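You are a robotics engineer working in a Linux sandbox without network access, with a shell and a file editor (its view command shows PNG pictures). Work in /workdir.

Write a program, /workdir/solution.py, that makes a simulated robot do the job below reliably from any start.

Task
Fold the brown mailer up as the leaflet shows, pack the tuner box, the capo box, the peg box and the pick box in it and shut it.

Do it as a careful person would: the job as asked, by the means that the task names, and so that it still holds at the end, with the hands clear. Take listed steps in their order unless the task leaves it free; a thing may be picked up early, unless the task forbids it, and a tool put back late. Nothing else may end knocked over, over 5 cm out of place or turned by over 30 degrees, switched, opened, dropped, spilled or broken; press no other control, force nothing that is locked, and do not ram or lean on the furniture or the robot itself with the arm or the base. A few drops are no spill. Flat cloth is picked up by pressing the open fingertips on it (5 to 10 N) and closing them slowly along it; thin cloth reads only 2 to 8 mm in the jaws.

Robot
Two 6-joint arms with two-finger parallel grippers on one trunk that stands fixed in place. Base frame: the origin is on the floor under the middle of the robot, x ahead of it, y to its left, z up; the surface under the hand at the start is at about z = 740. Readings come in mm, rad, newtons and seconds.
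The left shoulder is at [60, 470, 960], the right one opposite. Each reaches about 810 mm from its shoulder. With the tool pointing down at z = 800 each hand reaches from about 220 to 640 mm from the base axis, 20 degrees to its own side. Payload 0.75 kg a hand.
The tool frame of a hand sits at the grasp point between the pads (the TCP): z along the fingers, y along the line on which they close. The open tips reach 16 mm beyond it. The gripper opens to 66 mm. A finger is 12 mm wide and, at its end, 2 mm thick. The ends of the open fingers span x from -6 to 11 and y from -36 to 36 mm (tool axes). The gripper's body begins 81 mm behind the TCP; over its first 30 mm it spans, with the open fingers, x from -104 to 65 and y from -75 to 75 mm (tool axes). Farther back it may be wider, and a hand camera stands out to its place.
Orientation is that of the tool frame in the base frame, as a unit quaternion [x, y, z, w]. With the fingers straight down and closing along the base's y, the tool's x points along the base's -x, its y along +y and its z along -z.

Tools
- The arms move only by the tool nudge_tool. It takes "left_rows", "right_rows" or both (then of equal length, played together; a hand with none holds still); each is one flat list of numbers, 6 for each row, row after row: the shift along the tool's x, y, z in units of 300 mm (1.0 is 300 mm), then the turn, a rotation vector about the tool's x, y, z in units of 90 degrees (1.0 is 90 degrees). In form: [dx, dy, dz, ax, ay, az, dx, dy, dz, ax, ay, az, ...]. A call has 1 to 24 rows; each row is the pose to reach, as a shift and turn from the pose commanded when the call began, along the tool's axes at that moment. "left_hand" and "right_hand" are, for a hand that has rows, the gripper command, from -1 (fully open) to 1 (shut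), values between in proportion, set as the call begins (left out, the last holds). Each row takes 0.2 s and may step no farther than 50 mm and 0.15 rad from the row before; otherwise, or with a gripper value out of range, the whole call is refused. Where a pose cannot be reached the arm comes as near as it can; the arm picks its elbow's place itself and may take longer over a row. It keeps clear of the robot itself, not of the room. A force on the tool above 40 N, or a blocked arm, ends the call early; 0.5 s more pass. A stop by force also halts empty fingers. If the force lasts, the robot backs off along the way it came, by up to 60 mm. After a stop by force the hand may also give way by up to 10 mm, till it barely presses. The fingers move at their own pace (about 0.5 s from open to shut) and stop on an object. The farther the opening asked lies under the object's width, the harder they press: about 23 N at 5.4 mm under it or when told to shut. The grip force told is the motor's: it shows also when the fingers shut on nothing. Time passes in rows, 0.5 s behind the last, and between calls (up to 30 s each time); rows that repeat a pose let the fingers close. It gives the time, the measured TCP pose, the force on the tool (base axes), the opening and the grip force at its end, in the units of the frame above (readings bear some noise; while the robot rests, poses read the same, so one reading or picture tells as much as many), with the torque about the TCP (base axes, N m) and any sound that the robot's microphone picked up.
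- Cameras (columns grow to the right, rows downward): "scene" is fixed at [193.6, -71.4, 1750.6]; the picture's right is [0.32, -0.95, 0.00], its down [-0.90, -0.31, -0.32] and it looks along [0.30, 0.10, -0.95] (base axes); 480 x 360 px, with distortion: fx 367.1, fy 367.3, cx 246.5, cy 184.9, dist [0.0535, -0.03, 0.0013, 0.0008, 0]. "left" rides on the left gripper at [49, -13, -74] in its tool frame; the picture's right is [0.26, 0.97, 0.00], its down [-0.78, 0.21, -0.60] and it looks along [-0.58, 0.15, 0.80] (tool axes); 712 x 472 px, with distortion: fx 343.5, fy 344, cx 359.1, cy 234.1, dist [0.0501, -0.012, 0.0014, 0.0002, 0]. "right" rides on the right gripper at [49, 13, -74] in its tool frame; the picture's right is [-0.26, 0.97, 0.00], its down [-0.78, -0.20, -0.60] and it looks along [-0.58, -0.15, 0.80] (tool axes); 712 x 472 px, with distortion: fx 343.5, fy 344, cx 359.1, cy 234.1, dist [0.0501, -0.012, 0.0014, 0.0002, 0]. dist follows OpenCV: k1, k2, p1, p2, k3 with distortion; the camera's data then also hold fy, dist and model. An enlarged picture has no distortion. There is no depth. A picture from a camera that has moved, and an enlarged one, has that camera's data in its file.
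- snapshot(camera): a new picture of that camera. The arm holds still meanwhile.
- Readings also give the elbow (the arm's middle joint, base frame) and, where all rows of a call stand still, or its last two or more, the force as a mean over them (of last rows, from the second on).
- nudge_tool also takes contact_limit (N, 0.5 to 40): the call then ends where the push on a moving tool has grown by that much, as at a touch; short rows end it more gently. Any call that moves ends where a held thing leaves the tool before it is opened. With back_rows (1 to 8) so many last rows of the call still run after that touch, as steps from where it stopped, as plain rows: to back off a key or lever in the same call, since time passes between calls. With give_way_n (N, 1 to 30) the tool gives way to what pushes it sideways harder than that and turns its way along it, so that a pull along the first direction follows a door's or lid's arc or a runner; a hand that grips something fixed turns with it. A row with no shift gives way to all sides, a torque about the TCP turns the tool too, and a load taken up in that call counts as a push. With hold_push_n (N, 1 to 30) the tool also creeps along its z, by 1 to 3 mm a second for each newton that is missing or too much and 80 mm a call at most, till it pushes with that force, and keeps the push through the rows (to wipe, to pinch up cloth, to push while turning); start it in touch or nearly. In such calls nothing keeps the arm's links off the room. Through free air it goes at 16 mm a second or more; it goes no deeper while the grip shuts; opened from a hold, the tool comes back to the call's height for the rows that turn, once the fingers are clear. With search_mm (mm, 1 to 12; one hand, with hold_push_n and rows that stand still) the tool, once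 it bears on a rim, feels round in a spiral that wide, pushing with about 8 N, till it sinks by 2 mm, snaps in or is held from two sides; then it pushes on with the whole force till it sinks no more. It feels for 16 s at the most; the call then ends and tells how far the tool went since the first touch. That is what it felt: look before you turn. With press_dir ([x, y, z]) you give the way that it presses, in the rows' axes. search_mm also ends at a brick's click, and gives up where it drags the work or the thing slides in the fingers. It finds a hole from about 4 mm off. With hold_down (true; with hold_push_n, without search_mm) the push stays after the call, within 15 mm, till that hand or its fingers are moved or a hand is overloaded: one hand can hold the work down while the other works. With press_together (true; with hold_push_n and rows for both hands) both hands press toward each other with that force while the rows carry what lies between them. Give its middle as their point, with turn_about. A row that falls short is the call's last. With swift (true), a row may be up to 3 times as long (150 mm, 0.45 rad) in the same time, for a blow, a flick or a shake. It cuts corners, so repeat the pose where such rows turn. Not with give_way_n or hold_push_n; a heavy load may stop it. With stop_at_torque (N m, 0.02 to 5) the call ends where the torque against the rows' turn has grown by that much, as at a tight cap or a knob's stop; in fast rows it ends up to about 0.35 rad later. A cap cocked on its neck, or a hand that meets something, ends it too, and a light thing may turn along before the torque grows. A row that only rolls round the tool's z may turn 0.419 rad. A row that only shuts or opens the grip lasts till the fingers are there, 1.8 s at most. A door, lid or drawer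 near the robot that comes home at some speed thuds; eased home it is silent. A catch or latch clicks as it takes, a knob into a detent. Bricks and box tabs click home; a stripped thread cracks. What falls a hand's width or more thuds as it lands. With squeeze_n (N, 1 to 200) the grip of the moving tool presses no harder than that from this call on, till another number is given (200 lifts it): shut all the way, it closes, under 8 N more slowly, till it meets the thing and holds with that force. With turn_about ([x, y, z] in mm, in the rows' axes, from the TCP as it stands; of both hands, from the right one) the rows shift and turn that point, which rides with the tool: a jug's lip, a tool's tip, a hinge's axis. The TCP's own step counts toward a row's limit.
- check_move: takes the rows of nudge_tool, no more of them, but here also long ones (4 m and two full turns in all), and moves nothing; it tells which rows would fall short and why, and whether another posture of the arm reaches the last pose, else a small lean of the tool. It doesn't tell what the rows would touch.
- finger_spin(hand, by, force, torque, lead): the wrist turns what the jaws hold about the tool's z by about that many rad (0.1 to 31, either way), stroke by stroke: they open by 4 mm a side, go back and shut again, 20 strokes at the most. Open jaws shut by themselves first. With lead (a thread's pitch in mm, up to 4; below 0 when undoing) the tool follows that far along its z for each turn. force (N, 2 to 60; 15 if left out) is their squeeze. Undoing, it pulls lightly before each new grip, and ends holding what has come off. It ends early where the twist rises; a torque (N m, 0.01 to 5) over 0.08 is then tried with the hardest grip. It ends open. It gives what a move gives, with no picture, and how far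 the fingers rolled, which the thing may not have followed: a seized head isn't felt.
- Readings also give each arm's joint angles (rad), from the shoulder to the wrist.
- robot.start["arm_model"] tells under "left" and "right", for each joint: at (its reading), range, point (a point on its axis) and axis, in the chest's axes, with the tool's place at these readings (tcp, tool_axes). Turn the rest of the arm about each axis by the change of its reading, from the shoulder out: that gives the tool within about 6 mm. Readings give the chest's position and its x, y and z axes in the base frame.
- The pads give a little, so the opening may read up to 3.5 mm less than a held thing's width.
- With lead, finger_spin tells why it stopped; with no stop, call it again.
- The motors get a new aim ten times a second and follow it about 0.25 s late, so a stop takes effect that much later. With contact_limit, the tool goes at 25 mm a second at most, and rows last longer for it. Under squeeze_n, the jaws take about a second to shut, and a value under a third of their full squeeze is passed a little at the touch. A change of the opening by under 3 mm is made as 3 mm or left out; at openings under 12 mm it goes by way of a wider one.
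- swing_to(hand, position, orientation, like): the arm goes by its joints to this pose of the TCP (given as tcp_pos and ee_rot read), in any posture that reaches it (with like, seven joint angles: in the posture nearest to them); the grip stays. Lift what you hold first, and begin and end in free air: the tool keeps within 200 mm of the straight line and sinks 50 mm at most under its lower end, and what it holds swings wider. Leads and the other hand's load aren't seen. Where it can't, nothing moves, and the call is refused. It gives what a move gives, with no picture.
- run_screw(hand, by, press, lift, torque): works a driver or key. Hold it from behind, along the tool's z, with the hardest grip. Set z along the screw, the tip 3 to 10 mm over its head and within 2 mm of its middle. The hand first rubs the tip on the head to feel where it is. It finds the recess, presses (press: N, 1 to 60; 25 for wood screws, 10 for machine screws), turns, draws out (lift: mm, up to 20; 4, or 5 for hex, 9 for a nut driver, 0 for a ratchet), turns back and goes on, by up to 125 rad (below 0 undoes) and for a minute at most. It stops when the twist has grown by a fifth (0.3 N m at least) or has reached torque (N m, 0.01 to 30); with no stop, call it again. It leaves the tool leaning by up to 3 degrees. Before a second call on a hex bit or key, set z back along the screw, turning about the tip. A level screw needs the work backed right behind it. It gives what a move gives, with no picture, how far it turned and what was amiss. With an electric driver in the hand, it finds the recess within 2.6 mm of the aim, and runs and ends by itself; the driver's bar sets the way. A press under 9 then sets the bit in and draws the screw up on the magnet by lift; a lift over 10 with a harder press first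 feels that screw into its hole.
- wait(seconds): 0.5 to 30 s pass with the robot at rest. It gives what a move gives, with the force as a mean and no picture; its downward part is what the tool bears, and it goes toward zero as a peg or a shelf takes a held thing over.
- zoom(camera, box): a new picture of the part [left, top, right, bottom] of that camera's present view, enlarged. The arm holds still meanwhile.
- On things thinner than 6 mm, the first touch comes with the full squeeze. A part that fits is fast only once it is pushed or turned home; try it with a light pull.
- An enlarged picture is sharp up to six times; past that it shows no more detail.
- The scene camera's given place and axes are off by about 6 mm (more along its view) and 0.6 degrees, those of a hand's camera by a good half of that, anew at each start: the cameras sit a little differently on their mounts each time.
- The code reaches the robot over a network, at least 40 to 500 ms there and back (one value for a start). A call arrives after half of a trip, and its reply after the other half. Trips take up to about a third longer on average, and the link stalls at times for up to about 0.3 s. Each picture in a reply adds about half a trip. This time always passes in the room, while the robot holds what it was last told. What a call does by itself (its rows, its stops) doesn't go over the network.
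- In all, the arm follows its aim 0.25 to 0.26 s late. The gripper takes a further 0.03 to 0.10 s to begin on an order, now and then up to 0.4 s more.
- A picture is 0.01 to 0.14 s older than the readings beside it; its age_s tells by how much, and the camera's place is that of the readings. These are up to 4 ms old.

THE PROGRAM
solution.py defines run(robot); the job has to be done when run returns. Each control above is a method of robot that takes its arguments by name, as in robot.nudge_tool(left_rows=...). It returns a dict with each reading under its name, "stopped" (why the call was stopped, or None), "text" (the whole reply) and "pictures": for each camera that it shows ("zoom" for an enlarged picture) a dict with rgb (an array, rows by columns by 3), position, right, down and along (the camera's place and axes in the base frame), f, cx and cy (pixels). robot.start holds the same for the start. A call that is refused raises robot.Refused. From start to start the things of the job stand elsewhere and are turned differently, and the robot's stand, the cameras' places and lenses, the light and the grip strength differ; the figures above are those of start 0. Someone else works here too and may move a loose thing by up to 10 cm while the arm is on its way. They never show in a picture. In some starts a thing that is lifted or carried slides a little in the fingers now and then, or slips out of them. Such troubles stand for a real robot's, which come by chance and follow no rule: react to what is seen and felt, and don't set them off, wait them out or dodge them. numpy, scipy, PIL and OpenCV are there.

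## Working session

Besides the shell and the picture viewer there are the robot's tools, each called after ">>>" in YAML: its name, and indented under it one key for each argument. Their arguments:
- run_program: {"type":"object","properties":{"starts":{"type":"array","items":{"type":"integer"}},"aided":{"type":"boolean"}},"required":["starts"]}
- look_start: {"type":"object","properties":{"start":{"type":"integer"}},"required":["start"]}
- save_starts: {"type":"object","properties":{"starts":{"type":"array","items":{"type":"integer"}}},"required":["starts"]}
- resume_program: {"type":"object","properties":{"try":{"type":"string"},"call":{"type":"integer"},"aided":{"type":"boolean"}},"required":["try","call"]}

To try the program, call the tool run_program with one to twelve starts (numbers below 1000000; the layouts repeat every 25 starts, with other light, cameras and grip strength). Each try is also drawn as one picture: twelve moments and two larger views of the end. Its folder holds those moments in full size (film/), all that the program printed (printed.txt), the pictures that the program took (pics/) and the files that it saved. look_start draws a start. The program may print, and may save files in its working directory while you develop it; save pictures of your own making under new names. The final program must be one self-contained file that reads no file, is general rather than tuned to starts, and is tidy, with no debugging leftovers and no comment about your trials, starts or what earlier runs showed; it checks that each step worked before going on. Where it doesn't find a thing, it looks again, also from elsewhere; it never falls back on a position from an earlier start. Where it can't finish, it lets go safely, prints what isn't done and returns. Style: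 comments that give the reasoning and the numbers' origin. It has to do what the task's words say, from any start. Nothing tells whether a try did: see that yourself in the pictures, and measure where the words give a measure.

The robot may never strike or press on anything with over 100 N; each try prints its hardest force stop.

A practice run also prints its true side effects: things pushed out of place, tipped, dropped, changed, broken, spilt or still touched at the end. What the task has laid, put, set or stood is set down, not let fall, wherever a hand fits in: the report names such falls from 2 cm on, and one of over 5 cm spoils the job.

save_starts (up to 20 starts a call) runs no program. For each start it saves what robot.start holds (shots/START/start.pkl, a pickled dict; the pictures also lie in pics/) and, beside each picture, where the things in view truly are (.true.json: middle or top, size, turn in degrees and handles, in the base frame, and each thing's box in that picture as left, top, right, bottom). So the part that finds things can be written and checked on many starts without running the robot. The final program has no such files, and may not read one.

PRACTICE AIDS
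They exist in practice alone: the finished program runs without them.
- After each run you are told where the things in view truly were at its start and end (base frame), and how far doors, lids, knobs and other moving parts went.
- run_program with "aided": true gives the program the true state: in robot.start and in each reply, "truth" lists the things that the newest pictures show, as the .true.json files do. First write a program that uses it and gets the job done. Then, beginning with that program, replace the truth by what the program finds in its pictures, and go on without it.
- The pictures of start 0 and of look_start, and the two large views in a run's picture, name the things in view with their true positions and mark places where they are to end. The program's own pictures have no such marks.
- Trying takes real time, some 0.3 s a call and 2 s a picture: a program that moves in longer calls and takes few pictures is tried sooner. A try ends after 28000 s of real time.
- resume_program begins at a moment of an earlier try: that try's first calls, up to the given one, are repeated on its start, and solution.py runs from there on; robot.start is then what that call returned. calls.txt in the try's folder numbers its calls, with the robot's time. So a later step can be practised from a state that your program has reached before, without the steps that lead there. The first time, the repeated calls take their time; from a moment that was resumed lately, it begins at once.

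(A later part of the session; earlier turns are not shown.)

>>> resume_program:
  try: "runs/016_start18"
  call: 53
  aided: true

```text
start 18: the program ran to its end; ended at 243 s after 39 calls; force stops 1, the hardest at 42 N; side effects: none; picture: runs/018_start18/film.png
truly, at the start (base frame, mm): brown mailer middle [335.0, 63.0, 741.0], turned -85.0 degrees; tuner box middle [410.0, 318.0, 750.0], turned -73.0 degrees; brown mailer inside top [339.0, 63.0, 743.0], turned -85.0 degrees; capo box middle [515.0, 324.0, 749.0], turned -103.0 degrees; peg box middle [667.0, -271.0, 750.0], turned -94.0 degrees; pick box middle [432.0, -187.0, 749.0], turned -87.0 degrees; brown mailer left lid wing middle [491.0, 181.0, 741.0], turned to 0.0 degrees (shut 90.0, open 0.0); brown mailer left back ear middle [406.0, 185.0, 741.0], turned to 0.0 degrees (shut 90.0, open 0.0); brown mailer right wall top middle [349.0, -90.0, 741.0], turned to 0.0 degrees (shut 90.0, open 0.0); brown mailer right inner wall middle [352.0, -121.0, 741.0], turned to 0.0 degrees (shut 90.0, open 0.0); brown mailer right outer wall middle [346.0, -59.0, 741.0], turned to -0.0 degrees (shut 90.0, open 0.0); brown mailer left inner wall middle [317.0, 247.0, 741.0], turned to 0.0 degrees (shut 90.0, open 0.0); brown mailer right front ear middle [263.0, -59.0, 741.0], turned to -0.0 degrees (shut 90.0, open 0.0); brown mailer left wall top middle [320.0, 216.0, 741.0], turned to 0.0 degrees (shut 90.0, open 0.0); brown mailer right back ear middle [428.0, -43.0, 741.0], turned to 0.0 degrees (shut 90.0, open 0.0); brown mailer left outer wall middle [323.0, 184.0, 741.0], turned to -0.0 degrees (shut 90.0, open 0.0)
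truly, at the end (base frame, mm): brown mailer middle [347.0, 1.0, 742.0], turned -89.0 degrees; tuner box middle [410.0, 318.0, 750.0], turned -73.0 degrees; brown mailer inside top [351.0, 1.0, 743.0], turned -89.0 degrees; capo box middle [515.0, 324.0, 749.0], turned -103.0 degrees; peg box middle [667.0, -271.0, 750.0], turned -94.0 degrees; pick box middle [432.0, -187.0, 749.0], turned -87.0 degrees; brown mailer left inner wall middle [344.0, 186.0, 742.0], turned to 0.0 degrees (shut 90.0, open 0.0); brown mailer right inner wall middle [350.0, -184.0, 742.0], turned to -0.0 degrees (shut 90.0, open 0.0); brown mailer left wall top middle [345.0, 155.0, 742.0], turned to 0.3 degrees (shut 90.0, open 0.0); brown mailer right wall top middle [349.0, -153.0, 742.0], turned to 0.0 degrees (shut 90.0, open 0.0); brown mailer left outer wall middle [345.0, 123.0, 742.0], turned to 0.0 degrees (shut 90.0, open 0.0); brown mailer left front ear middle [263.0, 114.0, 742.0], turned to 1.3 degrees (shut 90.0, open 0.0); brown mailer right front ear middle [266.0, -115.0, 742.0], turned to 0.0 degrees (shut 90.0, open 0.0); brown mailer right outer wall middle [349.0, -121.0, 742.0], turned to 0.0 degrees (shut 90.0, open 0.0); brown mailer left back ear middle [428.0, 116.0, 742.0], turned to 0.2 degrees (shut 90.0, open 0.0); brown mailer right back ear middle [431.0, -112.0, 742.0], turned to 0.0 degrees (shut 90.0, open 0.0)
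truly, parts that move: brown mailer left lid wing turns from 90 (shut) to 0 (open) degrees: 0 at the start, 0 to 0.1 on the way, 0.1 at the end; brown mailer left back ear turns from 90 (shut) to 0 (open) degrees: 0 at the start, 0 to 0.3 on the way, 0.2 at the end; brown mailer right wall top turns from 90 (shut) to 0 (open) degrees: 0 at the start, -0.1 to 0 on the way, 0 at the end; brown mailer right inner wall turns from 90 (shut) to 0 (open) degrees: 0 at the start, 0 to 0 on the way, -0 at the end; brown mailer right outer wall turns from 90 (shut) to 0 (open) degrees: -0 at the start, -0 to 0.1 on the way, 0 at the end; brown mailer left inner wall turns from 90 (shut) to 0 (open) degrees: 0 at the start, 0 to 0 on the way, 0 at the end; brown mailer right front ear turns from 90 (shut) to 0 (open) degrees: -0 at the start, -0 to -0 on the way, 0 at the end; brown mailer left wall top turns from 90 (shut) to 0 (open) degrees: 0 at the start, 0 to 0.3 on the way, 0.3 at the end
 TRUE  @346,3,1
 64 hold l tip [   0.5 -120.9    4.7] lag [-0.5  2.9 -8.7] F [-3.  4.  8.] w 0.0  @347,2,1
 66 edge r tip [   1.8 -215.8    1.1] lag [-1.8  8.5 -0.6] F [ -6. -10.  10.] w 64.7  @347,1,1
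 67 up r tip [  -0.4 -185.6   41.8] lag [0.4 0.2 1.7] F [ 4.  1. -3.] w 65.5  @347,2,1
 68 off r tip [  -0.1 -193.3   54.8] lag [ 0.1 -1.3  1.9] F [ 3.  1. -2.] w 65.5  @347,2,1
 68 hold l tip [   1.6 -121.     4.9] lag [-1.6  3.  -8.9] F [-3.  4.  6.] w 0.0  @347,2,1
 71  SEEN x=350.1 y=6.2 yaw=1.3 agree 333 0.96 | TRUE  @347,3,1
 73 hold r tip [-80.  -27.3   3.2] lag [-2.  -2.7 -7.2] F [-2. -3.  6.] w 0.0  @348,5,1
  !! call 76 STOP stopped in row 15 (left hand): the force on the tool passed its limit at 42 N (the readings are from after the stop); the commanded pose is now the measured one
  !! call 76 stops so far: 1, the hardest at 42 N | stopped in row 15 (left hand): the force on the tool passed its limit at 42 N (the readings are from after the stop); the commanded pose is now the measured one
 76 edge l tip [-79.5 146.7   2.8] lag [0. 0. 0.] F [-1.  1.  3.] w 65.5  @348,5,1
  !! call 77 stops so far: 1, the hardest at 42 N
 77 up l tip [-80.3 113.4  39.6] lag [ 0.3 -0.3  1.9] F [ 2. -1. -1.] w 62.8  @348,4,1
  !! call 78 stops so far: 1, the hardest at 42 N
 78 off l tip [-79.6 121.3  53.1] lag [-0.4 -0.2  2.3] F [ 3. -2. -3.] w 62.8  @348,4,1
  !! call 79 stops so far: 1, the hardest at 42 N
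  !! call 80 stops so far: 1, the hardest at 42 N
  !! call 81 stops so far: 1, the hardest at 42 N
  !! call 82 stops so far: 1, the hardest at 42 N
 83  SEEN x=351.1 y=6.6 yaw=1.4 frontearL=2 agree 333 0.97 | TRUE  @348,4,1
  !! call 84 stops so far: 1, the hardest at 42 N
  !! call 85 stops so far: 1, the hardest at 42 N
 85 hold r tip [ 83.7 -27.6   4.2] lag [-1.7 -2.4 -8.2] F [ 1. -1.  0.] w 0.0  @348,4,1
  !! call 86 stops so far: 1, the hardest at 42 N
  !! call 87 stops so far: 1, the hardest at 42 N
 87 edge l tip [ 84.8 143.6   3. ] lag [-4.8 -7.4 -2.5] F [-4.  7.  7.] w 65.5  @348,4,1
  !! call 88 stops so far: 1, the hardest at 42 N
 88 up l tip [ 78.6 113.4  38.7] lag [ 1.4 -0.3  2.8] F [ 2. -1. -2.] w 65.9  @347,1,1
  !! call 89 stops so far: 1, the hardest at 42 N
 89 off l tip [ 78.6 121.4  53.2] lag [ 1.4 -0.3  2.2] F [ 2. -2. -3.] w 65.9  @347,1,1
  !! call 90 stops so far: 1, the hardest at 42 N
  !! call 91 stops so far: 1, the hardest at 42 N
 92  SEEN x=350.5 y=3.8 yaw=1.4 frontearL=2 agree 332 0.97 | TRUE  @347,1,1
== mark peeled call 92
```

```bash
cd /workdir; ls; ls runs; wc -l w/src/*.py w/dv.py; cat solution.py
```

```text
pics
runs
shots
solution.py
start0
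w
003_start0
004_start0
005_start0
006_start0
006_start1
006_start3
007_start18
008_start18
009_start18
010_start18
011_start18
012_start18
013_start18
013_start3
014_start18
015_start12
015_start18
015_start7
016_start18
017_start18
018_start18
   63 w/src/a_geom.py
  216 w/src/b_arm.py
   85 w/src/c_model.py
  213 w/src/d_see.py
  140 w/src/e_look.py
   72 w/src/f_fold.py
   62 w/dv.py
  851 total
import sys
sys.path.insert(0,'/workdir/w')
from dv import *
def run(robot):
    g,_=resumed(robot,'016_start18','flat')
    for s in (LEFT,RIGHT):
        g.hold(-s,0,-118,50); g.note(-s,'hold'); g.peel(s,0,INNER_V-1,EDGE_V,55); g.note(-s,'hold'); g.lift_off(-s); g.park(); seen(g,**{'inner'+TAG[s]:20})
    for e,n in ((-1,'frontearL'),(1,'backearL')):
        g.hold(RIGHT,e*82,30); g.note(RIGHT,'hold'); g.peel(LEFT,e*80,EAR_V,140.2,60); g.lift_off(RIGHT); g.park(); seen(g,**{n:20})
    mark(g,'peeled')
```

```bash
cd /workdir/w; cat src/a_geom.py src/b_arm.py
```

```text
import numpy as np
import cv2
from scipy.ndimage import map_coordinates
from scipy.optimize import least_squares
from scipy.spatial.transform import Rotation

# --------------------------------------------------------------------------
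# Small geometry helpers. Lengths are in mm throughout.
# --------------------------------------------------------------------------
TABLE = 740.0                          # height of the table top, from the task
UP = np.array([0.0, 0.0, 1.0])
MIRROR = np.diag([1.0, -1.0, 1.0])
LEFT, RIGHT = 1, -1                    # a side is the sign of y
HAND = {LEFT: 'left', RIGHT: 'right'}


class Trouble(Exception):
    """A step could not be done; the text says which."""


def sin(deg):
    return np.sin(np.radians(deg))


def cos(deg):
    return np.cos(np.radians(deg))


def unit(v):
    v = np.asarray(v, float)
    return v / np.linalg.norm(v)


def rot(v):
    """Rotation matrix of a rotation vector."""
    return cv2.Rodrigues(np.asarray(v, float))[0]


def rotvec(R):
    return Rotation.from_matrix(R).as_rotvec()


def rot_y(a):
    c, s = np.cos(a), np.sin(a)
    return np.array([[c, 0, s], [0, 1, 0], [-s, 0, c]])


def rot_z(a):
    c, s = np.cos(a), np.sin(a)
    return np.array([[c, -s, 0], [s, c, 0], [0, 0, 1]])


def wrap(a):
    return (a + np.pi) % (2 * np.pi) - np.pi


def frame(z, y):
    """Tool axes with the fingers along z, closing as nearly along y as can be."""
    z = unit(z)
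    y = unit(y - z * np.dot(y, z))
    return np.column_stack([np.cross(y, z), y, z])


from a_geom import *
# --------------------------------------------------------------------------
# Kinematics. Link lengths and ranges are those of robot.start["arm_model"];
# its third joint never moves and is left out.
# --------------------------------------------------------------------------
LOW = np.array([-3.054, -1.815, 0.035, -3.054, -1.832, -3.054])
HIGH = np.array([3.054, 1.222, 3.107, 3.054, 2.199, 3.054])
WRIST_DOWN = np.array([0, 0, 0, 0, 1.5, 0])      # picks the unflipped wrist
DOWN = frame(-UP, [0, 1, 0])

# A joint stops short of its aim by its friction (rad), and sags by its load
# (rad per mm of lever). Both are added to every command, which brings the
# fingertips from about 8 mm to about 1.5 mm of the wanted path.
FRICTION = np.array([2.7, 11.5, 6.5, 2.5, 2.5, 2.5]) * 1e-3
SAG = np.array([0, 38, 24, 25, 25, 0]) * 1e-6


def shoulder(side):
    return np.array([60.0, 470.0 * side, 960.0])


def chain(side, q):
    """Points on the joint axes, the axes, and the pose of the TCP."""
    s, top = -side, shoulder(side)
    waist = rot_z(s * q[0])
    upper = waist @ rot_y(q[1])
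    fore = upper @ rot_y(q[2])
    rolled = fore @ rot_z(s * q[3])
    tool = rolled @ rot_y(q[4]) @ rot_z(s * q[5])
    elbow = top + upper @ [60, 0, 300]
    wrist = elbow + 300 * fore[:, 2]
    points = np.array([top, top, elbow, elbow, wrist, wrist])
    axes = np.array([s * UP, waist[:, 1], waist[:, 1], s * fore[:, 2], rolled[:, 1], s * tool[:, 2]])
    return points, axes, wrist + 200 * tool[:, 2], tool


def forward(side, q):
    return chain(side, q)[2:]


def postures(side, p, R):
    """Both wrist postures that give the pose, with the elbow up."""
    s, w = -side, p - 200 * R[:, 2] - shoulder(side)
    upper, bend = np.hypot(60, 300), np.arctan2(60, 300)
    c = (w @ w - upper ** 2 - 300 ** 2) / (600 * upper)
    if abs(c) > 1:
        return []
    e = np.arccos(c)
    q0 = np.arctan2(w[1], w[0])
    q1 = np.arctan2(np.hypot(w[0], w[1]), w[2]) - np.arctan2(300 * np.sin(e), upper + 300 * c) - bend
    M = (rot_z(q0) @ rot_y(q1 + e + bend)).T @ R
    q3, q4, q5 = np.arctan2(M[1, 2], M[0, 2]), np.arccos(np.clip(M[2, 2], -1, 1)), np.arctan2(M[2, 1], -M[2, 0])
    return [np.array([s * q0, q1, e + bend, s * q3, q4, s * q5]),
            np.array([s * q0, q1, e + bend, wrap(s * q3 + np.pi), -q4, wrap(s * q5 + np.pi)])]


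def sag(side, q):
    points, axes, tcp, _ = chain(side, q)
    load = np.array([tcp, points[4], tcp, tcp, tcp, tcp])
    return SAG * np.cross(axes, load - points)[:, 2]


# What calibration finds for an arm, and how large each part may be: joint zeros
# (rad), the shoulder's place (mm) and lean (rad), the camera's place and turn.
ERROR_SPREAD = np.array([0.02, 0.01, 0.015, 0.05, 0.04, 0.05, 3, 3, 3, 0.007, 0.007,
                         3, 3, 3, 0.005, 0.005, 0.005])


class Arm:
    """One arm: its readings, its last command and its calibration."""

    def __init__(self, side, start):
        self.side, self.name = side, HAND[side]
        self.errors = np.zeros(len(ERROR_SPREAD))
        self.read(start)
        self.wanted = self.q.copy()             # what the joints should read
        self.command = self.q + sag(side, self.q)
        self.in_step = False                    # is `command` known exactly?
        picture = start['pictures'][self.name]
        p, R = forward(side, self.q)
        view = np.column_stack([picture['right'], picture['down'], picture['along']])
        self.mount = R.T @ (picture['position'] - p), Rotation.from_matrix(R.T @ view).as_matrix()

    def read(self, reply):
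        """Take the readings; the TCP reading refines the rounded joint angles."""
        q = np.delete(np.array(reply[self.name + '_joint angles']), 2)
        p = np.array(reply[self.name + '_tcp_pos'])
        R = Rotation.from_quat(reply[self.name + '_ee_rot']).as_matrix()
        points, axes, tcp, tool = chain(self.side, q)
        J = np.vstack([np.cross(axes, tcp - points).T, 100 * axes.T, 30 * np.eye(6)])
        miss = np.r_[p - tcp, 100 * rotvec(R @ tool.T), np.zeros(6)]
        self.q = q + np.linalg.lstsq(J, miss, rcond=None)[0]
        self.width = reply[self.name + '_width']
        self.force = np.array(reply[self.name + '_wrist_force'])

    def pose(self, q=None, errors=None):
        """Where the TCP truly is at these joint readings (by default the present ones)."""
        errors = self.errors if errors is None else errors
        p, R = forward(self.side, (self.q if q is None else q) + errors[:6])
        lean, top = rot([*errors[9:11], 0]), shoulder(self.side)
        return lean @ (p - top) + top + errors[6:9], lean @ R

    def aim(self):
        """Where the TCP was last sent."""
        return self.pose(self.wanted)

    def joints_for(self, pose, near=WRIST_DOWN):
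        """The joint readings at a true pose, or None if it is out of reach."""
        lean, top = rot([*self.errors[9:11], 0]).T, shoulder(self.side)
        found = postures(self.side, lean @ (pose[0] - top - self.errors[6:9]) + top, lean @ pose[1])
        found = [q - self.errors[:6] for q in found]
        found = [q for q in found if (q > LOW + 0.03).all() and (q < HIGH - 0.03).all()]
        return min(found, key=lambda q: np.abs(q - near).sum(), default=None)

    def need_joints(self, pose, near=WRIST_DOWN):
        q = self.joints_for(pose, near)
        if q is None:
            raise Trouble('the %s hand cannot reach %s' % (self.name, np.round(pose[0])))
        return q

    def camera(self, picture, q=None, errors=None):
        """The picture with its camera put where it truly was."""
        errors = self.errors if errors is None else errors
        p, R = self.pose(q, errors)
        view = R @ rot(errors[14:]) @ self.mount[1]
        return dict(picture, position=p + R @ (self.mount[0] + errors[11:14]),
                    right=view[:, 0], down=view[:, 1], along=view[:, 2])


class Arms:
    """Moves both arms along true paths. A `ways` maps a side to its poses."""

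    def __init__(self, robot):
        self.robot = robot
        self.arm = {side: Arm(side, robot.start) for side in HAND}

    def take(self, reply):
        for arm in self.arm.values():
            arm.read(reply)
        return reply

    def play(self, paths, jaws=None, **options):
        """Run joint paths, one entry a row. Returns why it stopped, or None."""
        count = max(len(path) for path in paths.values())
        plans = {}
        for side, path in paths.items():
            path = np.array([self.arm[side].wanted, *path, *[path[-1]] * (count + 2 - len(path))])
            way = np.clip(np.diff(path, axis=0) / 3e-4, -1, 1)
            way[-2] = way[-3]                   # push till the joints are there, then relax
            plans[side] = [(q, q + sag(side, q) + FRICTION * w) for q, w in zip(path[1:], way)]
        for side, width in (jaws or {}).items():
            options[HAND[side] + '_hand'] = float(np.clip(1 - width / 33, -1, 1))
        for part in np.array_split(np.arange(count + 2), (count + 25) // 24):
            for side, plan in plans.items():
                arm = self.arm[side]
                p0, R0 = forward(side, arm.command)
                poses = [forward(side, plan[i][1]) for i in part]
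                rows = [np.r_[R0.T @ (p - p0) / 300, rotvec(R0.T @ R) / (np.pi / 2)] for p, R in poses]
                options[arm.name + '_rows'] = np.concatenate(rows).tolist()
                arm.wanted, arm.command = plan[part[-1]]
            reply = self.take(self.robot.nudge_tool(**options))
            if reply['stopped']:
                for side in plans:
                    arm = self.arm[side]
                    arm.wanted, arm.command, arm.in_step = arm.q, arm.q + sag(side, arm.q), False
                return reply['stopped']
        return None

    def move(self, ways, step=10.0, turn=0.07, **options):
        """Go straight through the poses, `step` mm and `turn` rad a row at most."""
        now = {side: self.arm[side].aim() for side in ways}
        paths = {side: [self.arm[side].wanted] for side in ways}
        for k in range(max(len(way) for way in ways.values())):
            goal = {side: way[min(k, len(way) - 1)] for side, way in ways.items()}
            spins = {side: rotvec(now[side][1].T @ goal[side][1]) for side in ways}
            n = 1 + int(max(max(np.linalg.norm(goal[side][0] - now[side][0]) / step,
                                np.linalg.norm(spins[side]) / turn) for side in ways))
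            for side, path in paths.items():
                p, R = now[side]
                for t in np.arange(1, n + 1) / n:
                    pose = p + t * (goal[side][0] - p), R @ rot(t * spins[side])
                    path.append(self.arm[side].need_joints(pose, path[-1]))
            now = goal
        return self.play({side: path[1:] for side, path in paths.items()}, **options)

    def swing(self, goals, **options):
        """Go to poses in free air by turning all joints evenly."""
        turns = {side: self.arm[side].need_joints(pose) - self.arm[side].wanted for side, pose in goals.items()}
        for n in range(1, 200):
            paths = {side: self.arm[side].wanted + np.outer(np.arange(n + 1) / n, d) for side, d in turns.items()}
            lines = [[forward(side, q) for q in path] for side, path in paths.items()]
            # A row may step 50 mm and 0.15 rad; the rest is left for the friction term.
            if all(np.linalg.norm(a[0] - b[0]) < 32 and np.linalg.norm(rotvec(a[1].T @ b[1])) < 0.11
                   for line in lines for a, b in zip(line, line[1:])):
                break
        return self.play({side: path[1:] for side, path in paths.items()}, **options)

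    def grip(self, jaws, **options):
        """Set the openings (mm) and give the fingers time to get there."""
        return self.play({side: [self.arm[side].wanted] * 3 for side in jaws}, jaws, **options)

    def park(self, *sides):
        """Take the hands up and out of the scene camera's view of the work."""
        goals = {side: (np.array([290.0, 390.0 * side, 1010.0]), DOWN) for side in sides or HAND}
        self.swing(goals)
        for side in goals:
            arm = self.arm[side]
            if not arm.in_step:
                # Rows count from the last command, which is not reported; swing_to sets it.
                p, R = forward(side, arm.command)
                self.take(self.robot.swing_to(hand=arm.name, position=p.tolist(),
                                              orientation=Rotation.from_matrix(R).as_quat().tolist(),
                                              like=np.insert(arm.command, 2, 0).tolist()))
                arm.in_step = True
```

```bash
cd /workdir/w; cat src/c_model.py src/f_fold.py dv.py
```

```text
from b_arm import *
# --------------------------------------------------------------------------
# The mailer. Its own axes: origin in the middle of the floor panel, u toward
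# the lid, v to the left, z up from the table. The outlines were measured on
# pictures of the flat blank. A fold angle is 0 when flat, 90 when made.
# --------------------------------------------------------------------------
CARD = 3.0                     # thickness
HINGE_Z = CARD / 2             # creases lie in the card's middle plane
WALL_U = 55.5                  # creases of the front and back wall
EAR_V, OUTER_V, TOP_V, INNER_V, EDGE_V = 90.0, 93.3, 150.4, 157.0, 211.3
LID_U, FLAP_U, WING_V = 112.3, 218.5, 82.1
TAG = {LEFT: 'L', RIGHT: 'R'}


def make_panels():
    """name -> (parent, point on the crease, crease axis, flat outline)."""
    def flip(points, su, sv):
        return [(su * u, sv * v) for u, v in points]

    def strip(u0, u1, v0, v1):
        return [(-u0, v0), (u0, v0), (u1, v1), (-u1, v1)]

    notch = [(-112 + 11 * sin(a), 11 * cos(a)) for a in range(0, 181, 45)]
    flap = [(FLAP_U, 76.8), (249.5, 76.8), (259.5, 74.1), (266.8, 66.8), (269.5, 56.8)]
    ear = [(58.8, EAR_V), (58.8, 137), (62, 140.2), (94.5, 140.2), (108, 116), (110.5, EAR_V)]
    wing = [(114.8, WING_V), (118, 95), (128, 108), (143, 120), (160, 129.2), (196, 129.2), (212.5, WING_V)]
    panels = {
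        'floor': (None, None, None, strip(WALL_U, WALL_U, -OUTER_V, OUTER_V)),
        'front': ('floor', (-WALL_U, 0), (0, 1),
                  [(-WALL_U, -EAR_V), (-WALL_U, EAR_V), (-112, EAR_V)] + notch + [(-112, -EAR_V)]),
        'back': ('floor', (WALL_U, 0), (0, -1), [(WALL_U, -EAR_V), (WALL_U, EAR_V), (LID_U, EAR_V), (LID_U, -EAR_V)]),
        'lid': ('back', (LID_U, 0), (0, -1), [(LID_U, -WING_V), (LID_U, WING_V), (FLAP_U, WING_V), (FLAP_U, -WING_V)]),
        'flap': ('lid', (FLAP_U, 0), (0, -1), flap + flip(flap[::-1], 1, -1)),
    }
    for s, t in TAG.items():
        panels['backear' + t] = ('back', (0, EAR_V * s), (s, 0), flip(ear, 1, s))
        panels['frontear' + t] = ('front', (0, EAR_V * s), (s, 0), flip(ear, -1, s))
        panels['outer' + t] = ('floor', (0, OUTER_V * s), (s, 0), strip(56.5, 56.5, OUTER_V * s, TOP_V * s))
        panels['top' + t] = ('outer' + t, (0, TOP_V * s), (s, 0), strip(53, 52.6, TOP_V * s, INNER_V * s))
        panels['inner' + t] = ('top' + t, (0, INNER_V * s), (s, 0), strip(52.6, 49.6, INNER_V * s, EDGE_V * s))
        panels['wing' + t] = ('lid', (0, WING_V * s), (s, 0), flip(wing, 1, s))
    return panels


PANELS = make_panels()


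class Mailer(dict):
    """The mailer's state: x, y (mm) and yaw (degrees) of its floor, and every fold angle."""

    def __missing__(self, name):
        return 0.0

    def but(self, **changes):
        return Mailer(self, **changes)

    def axes(self):
        return rot_z(np.radians(self['yaw']))

    def point(self, uvz):
        return np.asarray(uvz, float) @ self.axes().T + [self['x'], self['y'], TABLE]

    def local(self, p):
        return (p - np.array([self['x'], self['y'], TABLE])) @ self.axes()

    def placed(self):
        """name -> (R, t) that take flat coordinates, z from the middle plane, to the room."""
        out = {'floor': (self.axes(), self.point([0, 0, HINGE_Z]))}
        for name, (parent, at, axis, _) in PANELS.items():
            if parent:
                R, t = out[parent]
                fold, at = rot(np.radians(self[name]) * np.array([*axis, 0.0])), np.array([*at, 0.0])
                out[name] = R @ fold, t + R @ (at - fold @ at)
        return out

    def tcp(self, side, uvz, R, tip):
        """The TCP pose that puts the tool point `tip` at uvz.

        All is given as for the left hand, and mirrored for the right one."""
        p = np.asarray(uvz, float) - R @ tip
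        if side == RIGHT:
            p, R = MIRROR @ p, MIRROR @ R @ MIRROR
        return self.point(p), self.axes() @ R


from e_look import *
# --------------------------------------------------------------------------
# Folding. Poses are given in the mailer's axes as for the left hand.
# --------------------------------------------------------------------------
U, V = np.array([1.0, 0, 0]), np.array([0, 1.0, 0])
OPEN, SHUT = 66.0, 0.0
TIP = np.array([2.5, 0, 16])           # the shut fingertips, in the tool's axes
WORK = dict(x=342.0, y=0.0, yaw=0.0)


def finger(width, which=1):
    """The inner edge of one fingertip, in the tool's axes."""
    return TIP + [0, which * width / 2, 0]


def leaning(out, back=0.0, jaws=V):
    """Fingers down, the wrist leaning `out` degrees to the hand's side and `back` toward the robot."""
    return frame([sin(back) / cos(back), -sin(out) / cos(out), -1], jaws)


class Folder(Eyes):

    def at(self, side, uvz, R, tip=TIP):
        return self.mailer.tcp(side, uvz, R, tip)

    def slide(self, goal):
        """Drag the mailer with a fingertip each side; they grip it better than the table does."""
        R = leaning(30)
        self.swing({s: self.at(s, (0, 65, 70), R) for s in HAND}, jaws={s: SHUT for s in HAND})
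        self.move({s: [self.at(s, (0, 65, z), R) for z in (8, CARD - 5)] for s in HAND})
        start, ways = self.mailer, {s: [] for s in HAND}
        for t in np.linspace(0, 1, 6):
            self.mailer = start.but(**{k: start[k] + t * (goal[k] - start[k]) for k in POSE})
            for s in HAND:
                ways[s].append(self.at(s, (0, 65, CARD - 5), R))
        self.move(ways, step=8)
        self.move({s: [self.at(s, (0, 65, z), R) for z in (8, 70)] for s in HAND})

    def track(self, **spread):
        sight = self.mailer_view()
        self.mailer = refine([sight], self.mailer, dict(dict(x=5, y=5, yaw=3), **spread), (12, 8, 5, 3, 3))
        return sight

    def note(self, side, tag='', tip=TIP):
        pass

    def hold(self, side, u, v, out=45):
        """Pin the mailer down with shut fingertips; 6 mm of give in the arm is about 12 N."""
        R = leaning(out)
        self.swing({side: self.at(side, (u, v, 50), R)}, jaws={side: SHUT})
        self.move({side: [self.at(side, (u, v, z), R) for z in (8, CARD - 7)]})

    def lift_off(self, side, by=50):
        p, R = self.arm[side].aim()
        self.move({side: [(p + 12 * UP, R), (p + by * UP, R)]})

    def peel(self, side, u, crease, edge, angle):
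        """Lift a flat panel by pressing a fingertip on its cut edge and following its arc."""
        R, tip, r = leaning(56), finger(OPEN), edge - crease

        def arc(a, radius):
            return self.at(side, (u, crease + radius * cos(a), HINGE_Z + radius * sin(a)), R, tip)

        self.swing({side: self.at(side, (u, edge + 10, 50), R, tip)}, jaws={side: OPEN})
        self.move({side: [self.at(side, (u, edge + v, z), R, tip) for v, z in ((7, 8), (6, 0.5), (-4, 0.5))]}, step=5)
        self.note(side, 'edge', tip)
        self.move({side: [arc(a, r - 4) for a in np.linspace(0, angle, 10)[1:]]})
        self.note(side, 'up', tip)
        self.move({side: [arc(angle, r + 12)]})
        self.note(side, 'off', tip)


"""development harness"""
import sys,os,pickle,time
sys.path.insert(0,'/workdir/w/src')
import glob,importlib
_last=sorted(os.path.basename(f)[:-3] for f in glob.glob('/workdir/w/src/?_*.py'))[-1]
globals().update({k:v for k,v in vars(importlib.import_module(_last)).items() if not k.startswith('__')})
np.set_printoptions(precision=1,suppress=True,linewidth=200)
SH={'front wall':'front','back wall':'back','lid':'lid','tuck flap':'flap','lid flap':'flap'}
for s,t in (('left','L'),('right','R')):
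    SH.update({s+' outer wall':'outer'+t,s+' wall top':'top'+t,s+' inner wall':'inner'+t,s+' front ear':'frontear'+t,s+' back ear':'backear'+t,s+' lid wing':'wing'+t})
def angles(T): return {SH.get(t['name'][13:],t['name'][13:]):t['now'] for t in T or [] if 'now' in t}
def true_pose(T):
    m=[t for t in T or [] if t['name']=='brown mailer']
    if not m: return None
    m=m[0]; yaw=(m['yaw']+180)%180-90
    return dict(x=m['centre'][0],y=m['centre'][1],yaw=yaw,z=m['centre'][2],tilt=m['tilt'])
def tell(T):
    p=true_pose(T)
    return ' '.join(f'{k}={v:.0f}' for k,v in sorted(angles(T).items()) if abs(v)>1.5)+(f" @{p['x']:.0f},{p['y']:.0f},{p['yaw']:.0f}"+(f" z{p['z']:.0f} tilt{p['tilt']}" if p['tilt'] or p['z']>742 else '') if p else '')
class Spy:
    """wraps the robot: counts calls, keeps the last truth"""
    def __init__(s,r,n=0): s.r=r; s.start=r.start; s.Refused=r.Refused; s.n=n; s.truth=r.start.get('truth'); s.t=r.start.get('t',0); s.known={}; s.log=[]
    def __getattr__(s,k):
        if k.startswith('__'): raise AttributeError(k)
        f=getattr(s.r,k)
        def call(**kw):
            r=f(**kw); s.n+=1; s.t=r.get('t',s.t)
            if r.get('truth'): s.truth=r['truth']; s.known.update(angles(s.truth))
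            if r.get('stopped'): print('  !! call',s.n,'STOP',r['stopped'])
            odd=[l for l in r['text'].split('\n') if not l.startswith(('t:','left_','right_','chest','scene','zoom','left:','right:','left joints','right joints'))]
            if odd and k not in('snapshot','zoom'): print('  !! call',s.n,' | '.join(odd)[:200])
            return r
        return call
def show(g,side,m,tag='',tip=(2.5,0,16.)):
    a=g.arm[side]; p,R=a.pose(); P,S=a.aim(); tip=np.array(tip)*[1,side,1]; A=m.axes()
    print(f"{g.robot.n:3d} {tag} {a.name[0]} tip",m.local(p+R@tip),'lag',A.T@(P+S@tip-p-R@tip),'F',np.round(A.T@a.force),'w',a.width,tell(g.robot.truth))
def mark(g,name,**extra):
    """remember the program state so that a later try can resume here"""
    r=g.robot; g.robot=None
    pickle.dump((g,r.n,r.known,extra),open(f'mark_{name}.pkl','wb')); g.robot=r; print(f'== mark {name} call {r.n}')
def resumed(robot,run,name):
    g,n,known,extra=pickle.load(open(f'/workdir/runs/{run}/mark_{name}.pkl','rb')); g.robot=Spy(robot,n); g.robot.known=known
    return g,extra
def drawn(sight,m,scale=1,wire=False):
    im=cv2.resize(sight.camera['rgb'],None,fx=scale,fy=scale,interpolation=cv2.INTER_CUBIC)[:,:,::-1].copy()
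    b=Border(m,sight.camera); px,f,v=b.match(sight,3); good=f&(np.linalg.norm(px-b.pixels,axis=1)<1.5)
    for p,g_,v_ in zip(b.pixels,good,v):
        if abs(p).max()<5000: cv2.circle(im,tuple(int(x) for x in ((p+.5)*scale-.5)*8),8,(0,255,0) if g_ else (0,0,255) if v_ else (255,128,0),-1,cv2.LINE_AA,3)
    return im
def sheet(ims,cols,name='/workdir/w/a.png'):
    H=max(i.shape[0] for i in ims);W=max(i.shape[1] for i in ims); o=[]
    for i in ims: z=np.zeros((H,W,3),np.uint8); z[:i.shape[0],:i.shape[1]]=i; o.append(z)
    while len(o)%cols: o.append(np.zeros((H,W,3),np.uint8))
    cv2.imwrite(name,np.vstack([np.hstack(o[r:r+cols]) for r in range(0,len(o),cols)]))
def arr(c): return dict(c,**{k:np.array(c[k],float) for k in('position','right','down','along')})
def st(m): return ' '.join(f'{k}={v:.1f}' if k in POSE else f'{k}={v:.0f}' for k,v in m.items() if k in POSE or abs(v)>1)
def seen(g,tag='',**spread):
    s=g.track(**spread); print(f'{g.robot.n:3d} {tag} SEEN',st(g.mailer),'agree %d %.2f'%agreement([s],g.mailer),'| TRUE',tell(g.robot.truth)); return s
def keep(g,name,s=None,m=None):
    s=s or g.mailer_view(); pickle.dump((s.camera,m or g.mailer,g.robot.truth),open(f'pic_{name}.pkl','wb')); return s
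def verbose(): Folder.note=lambda g,side,tag='',tip=TIP: show(g,side,g.mailer,tag,tip)
verbose()
```

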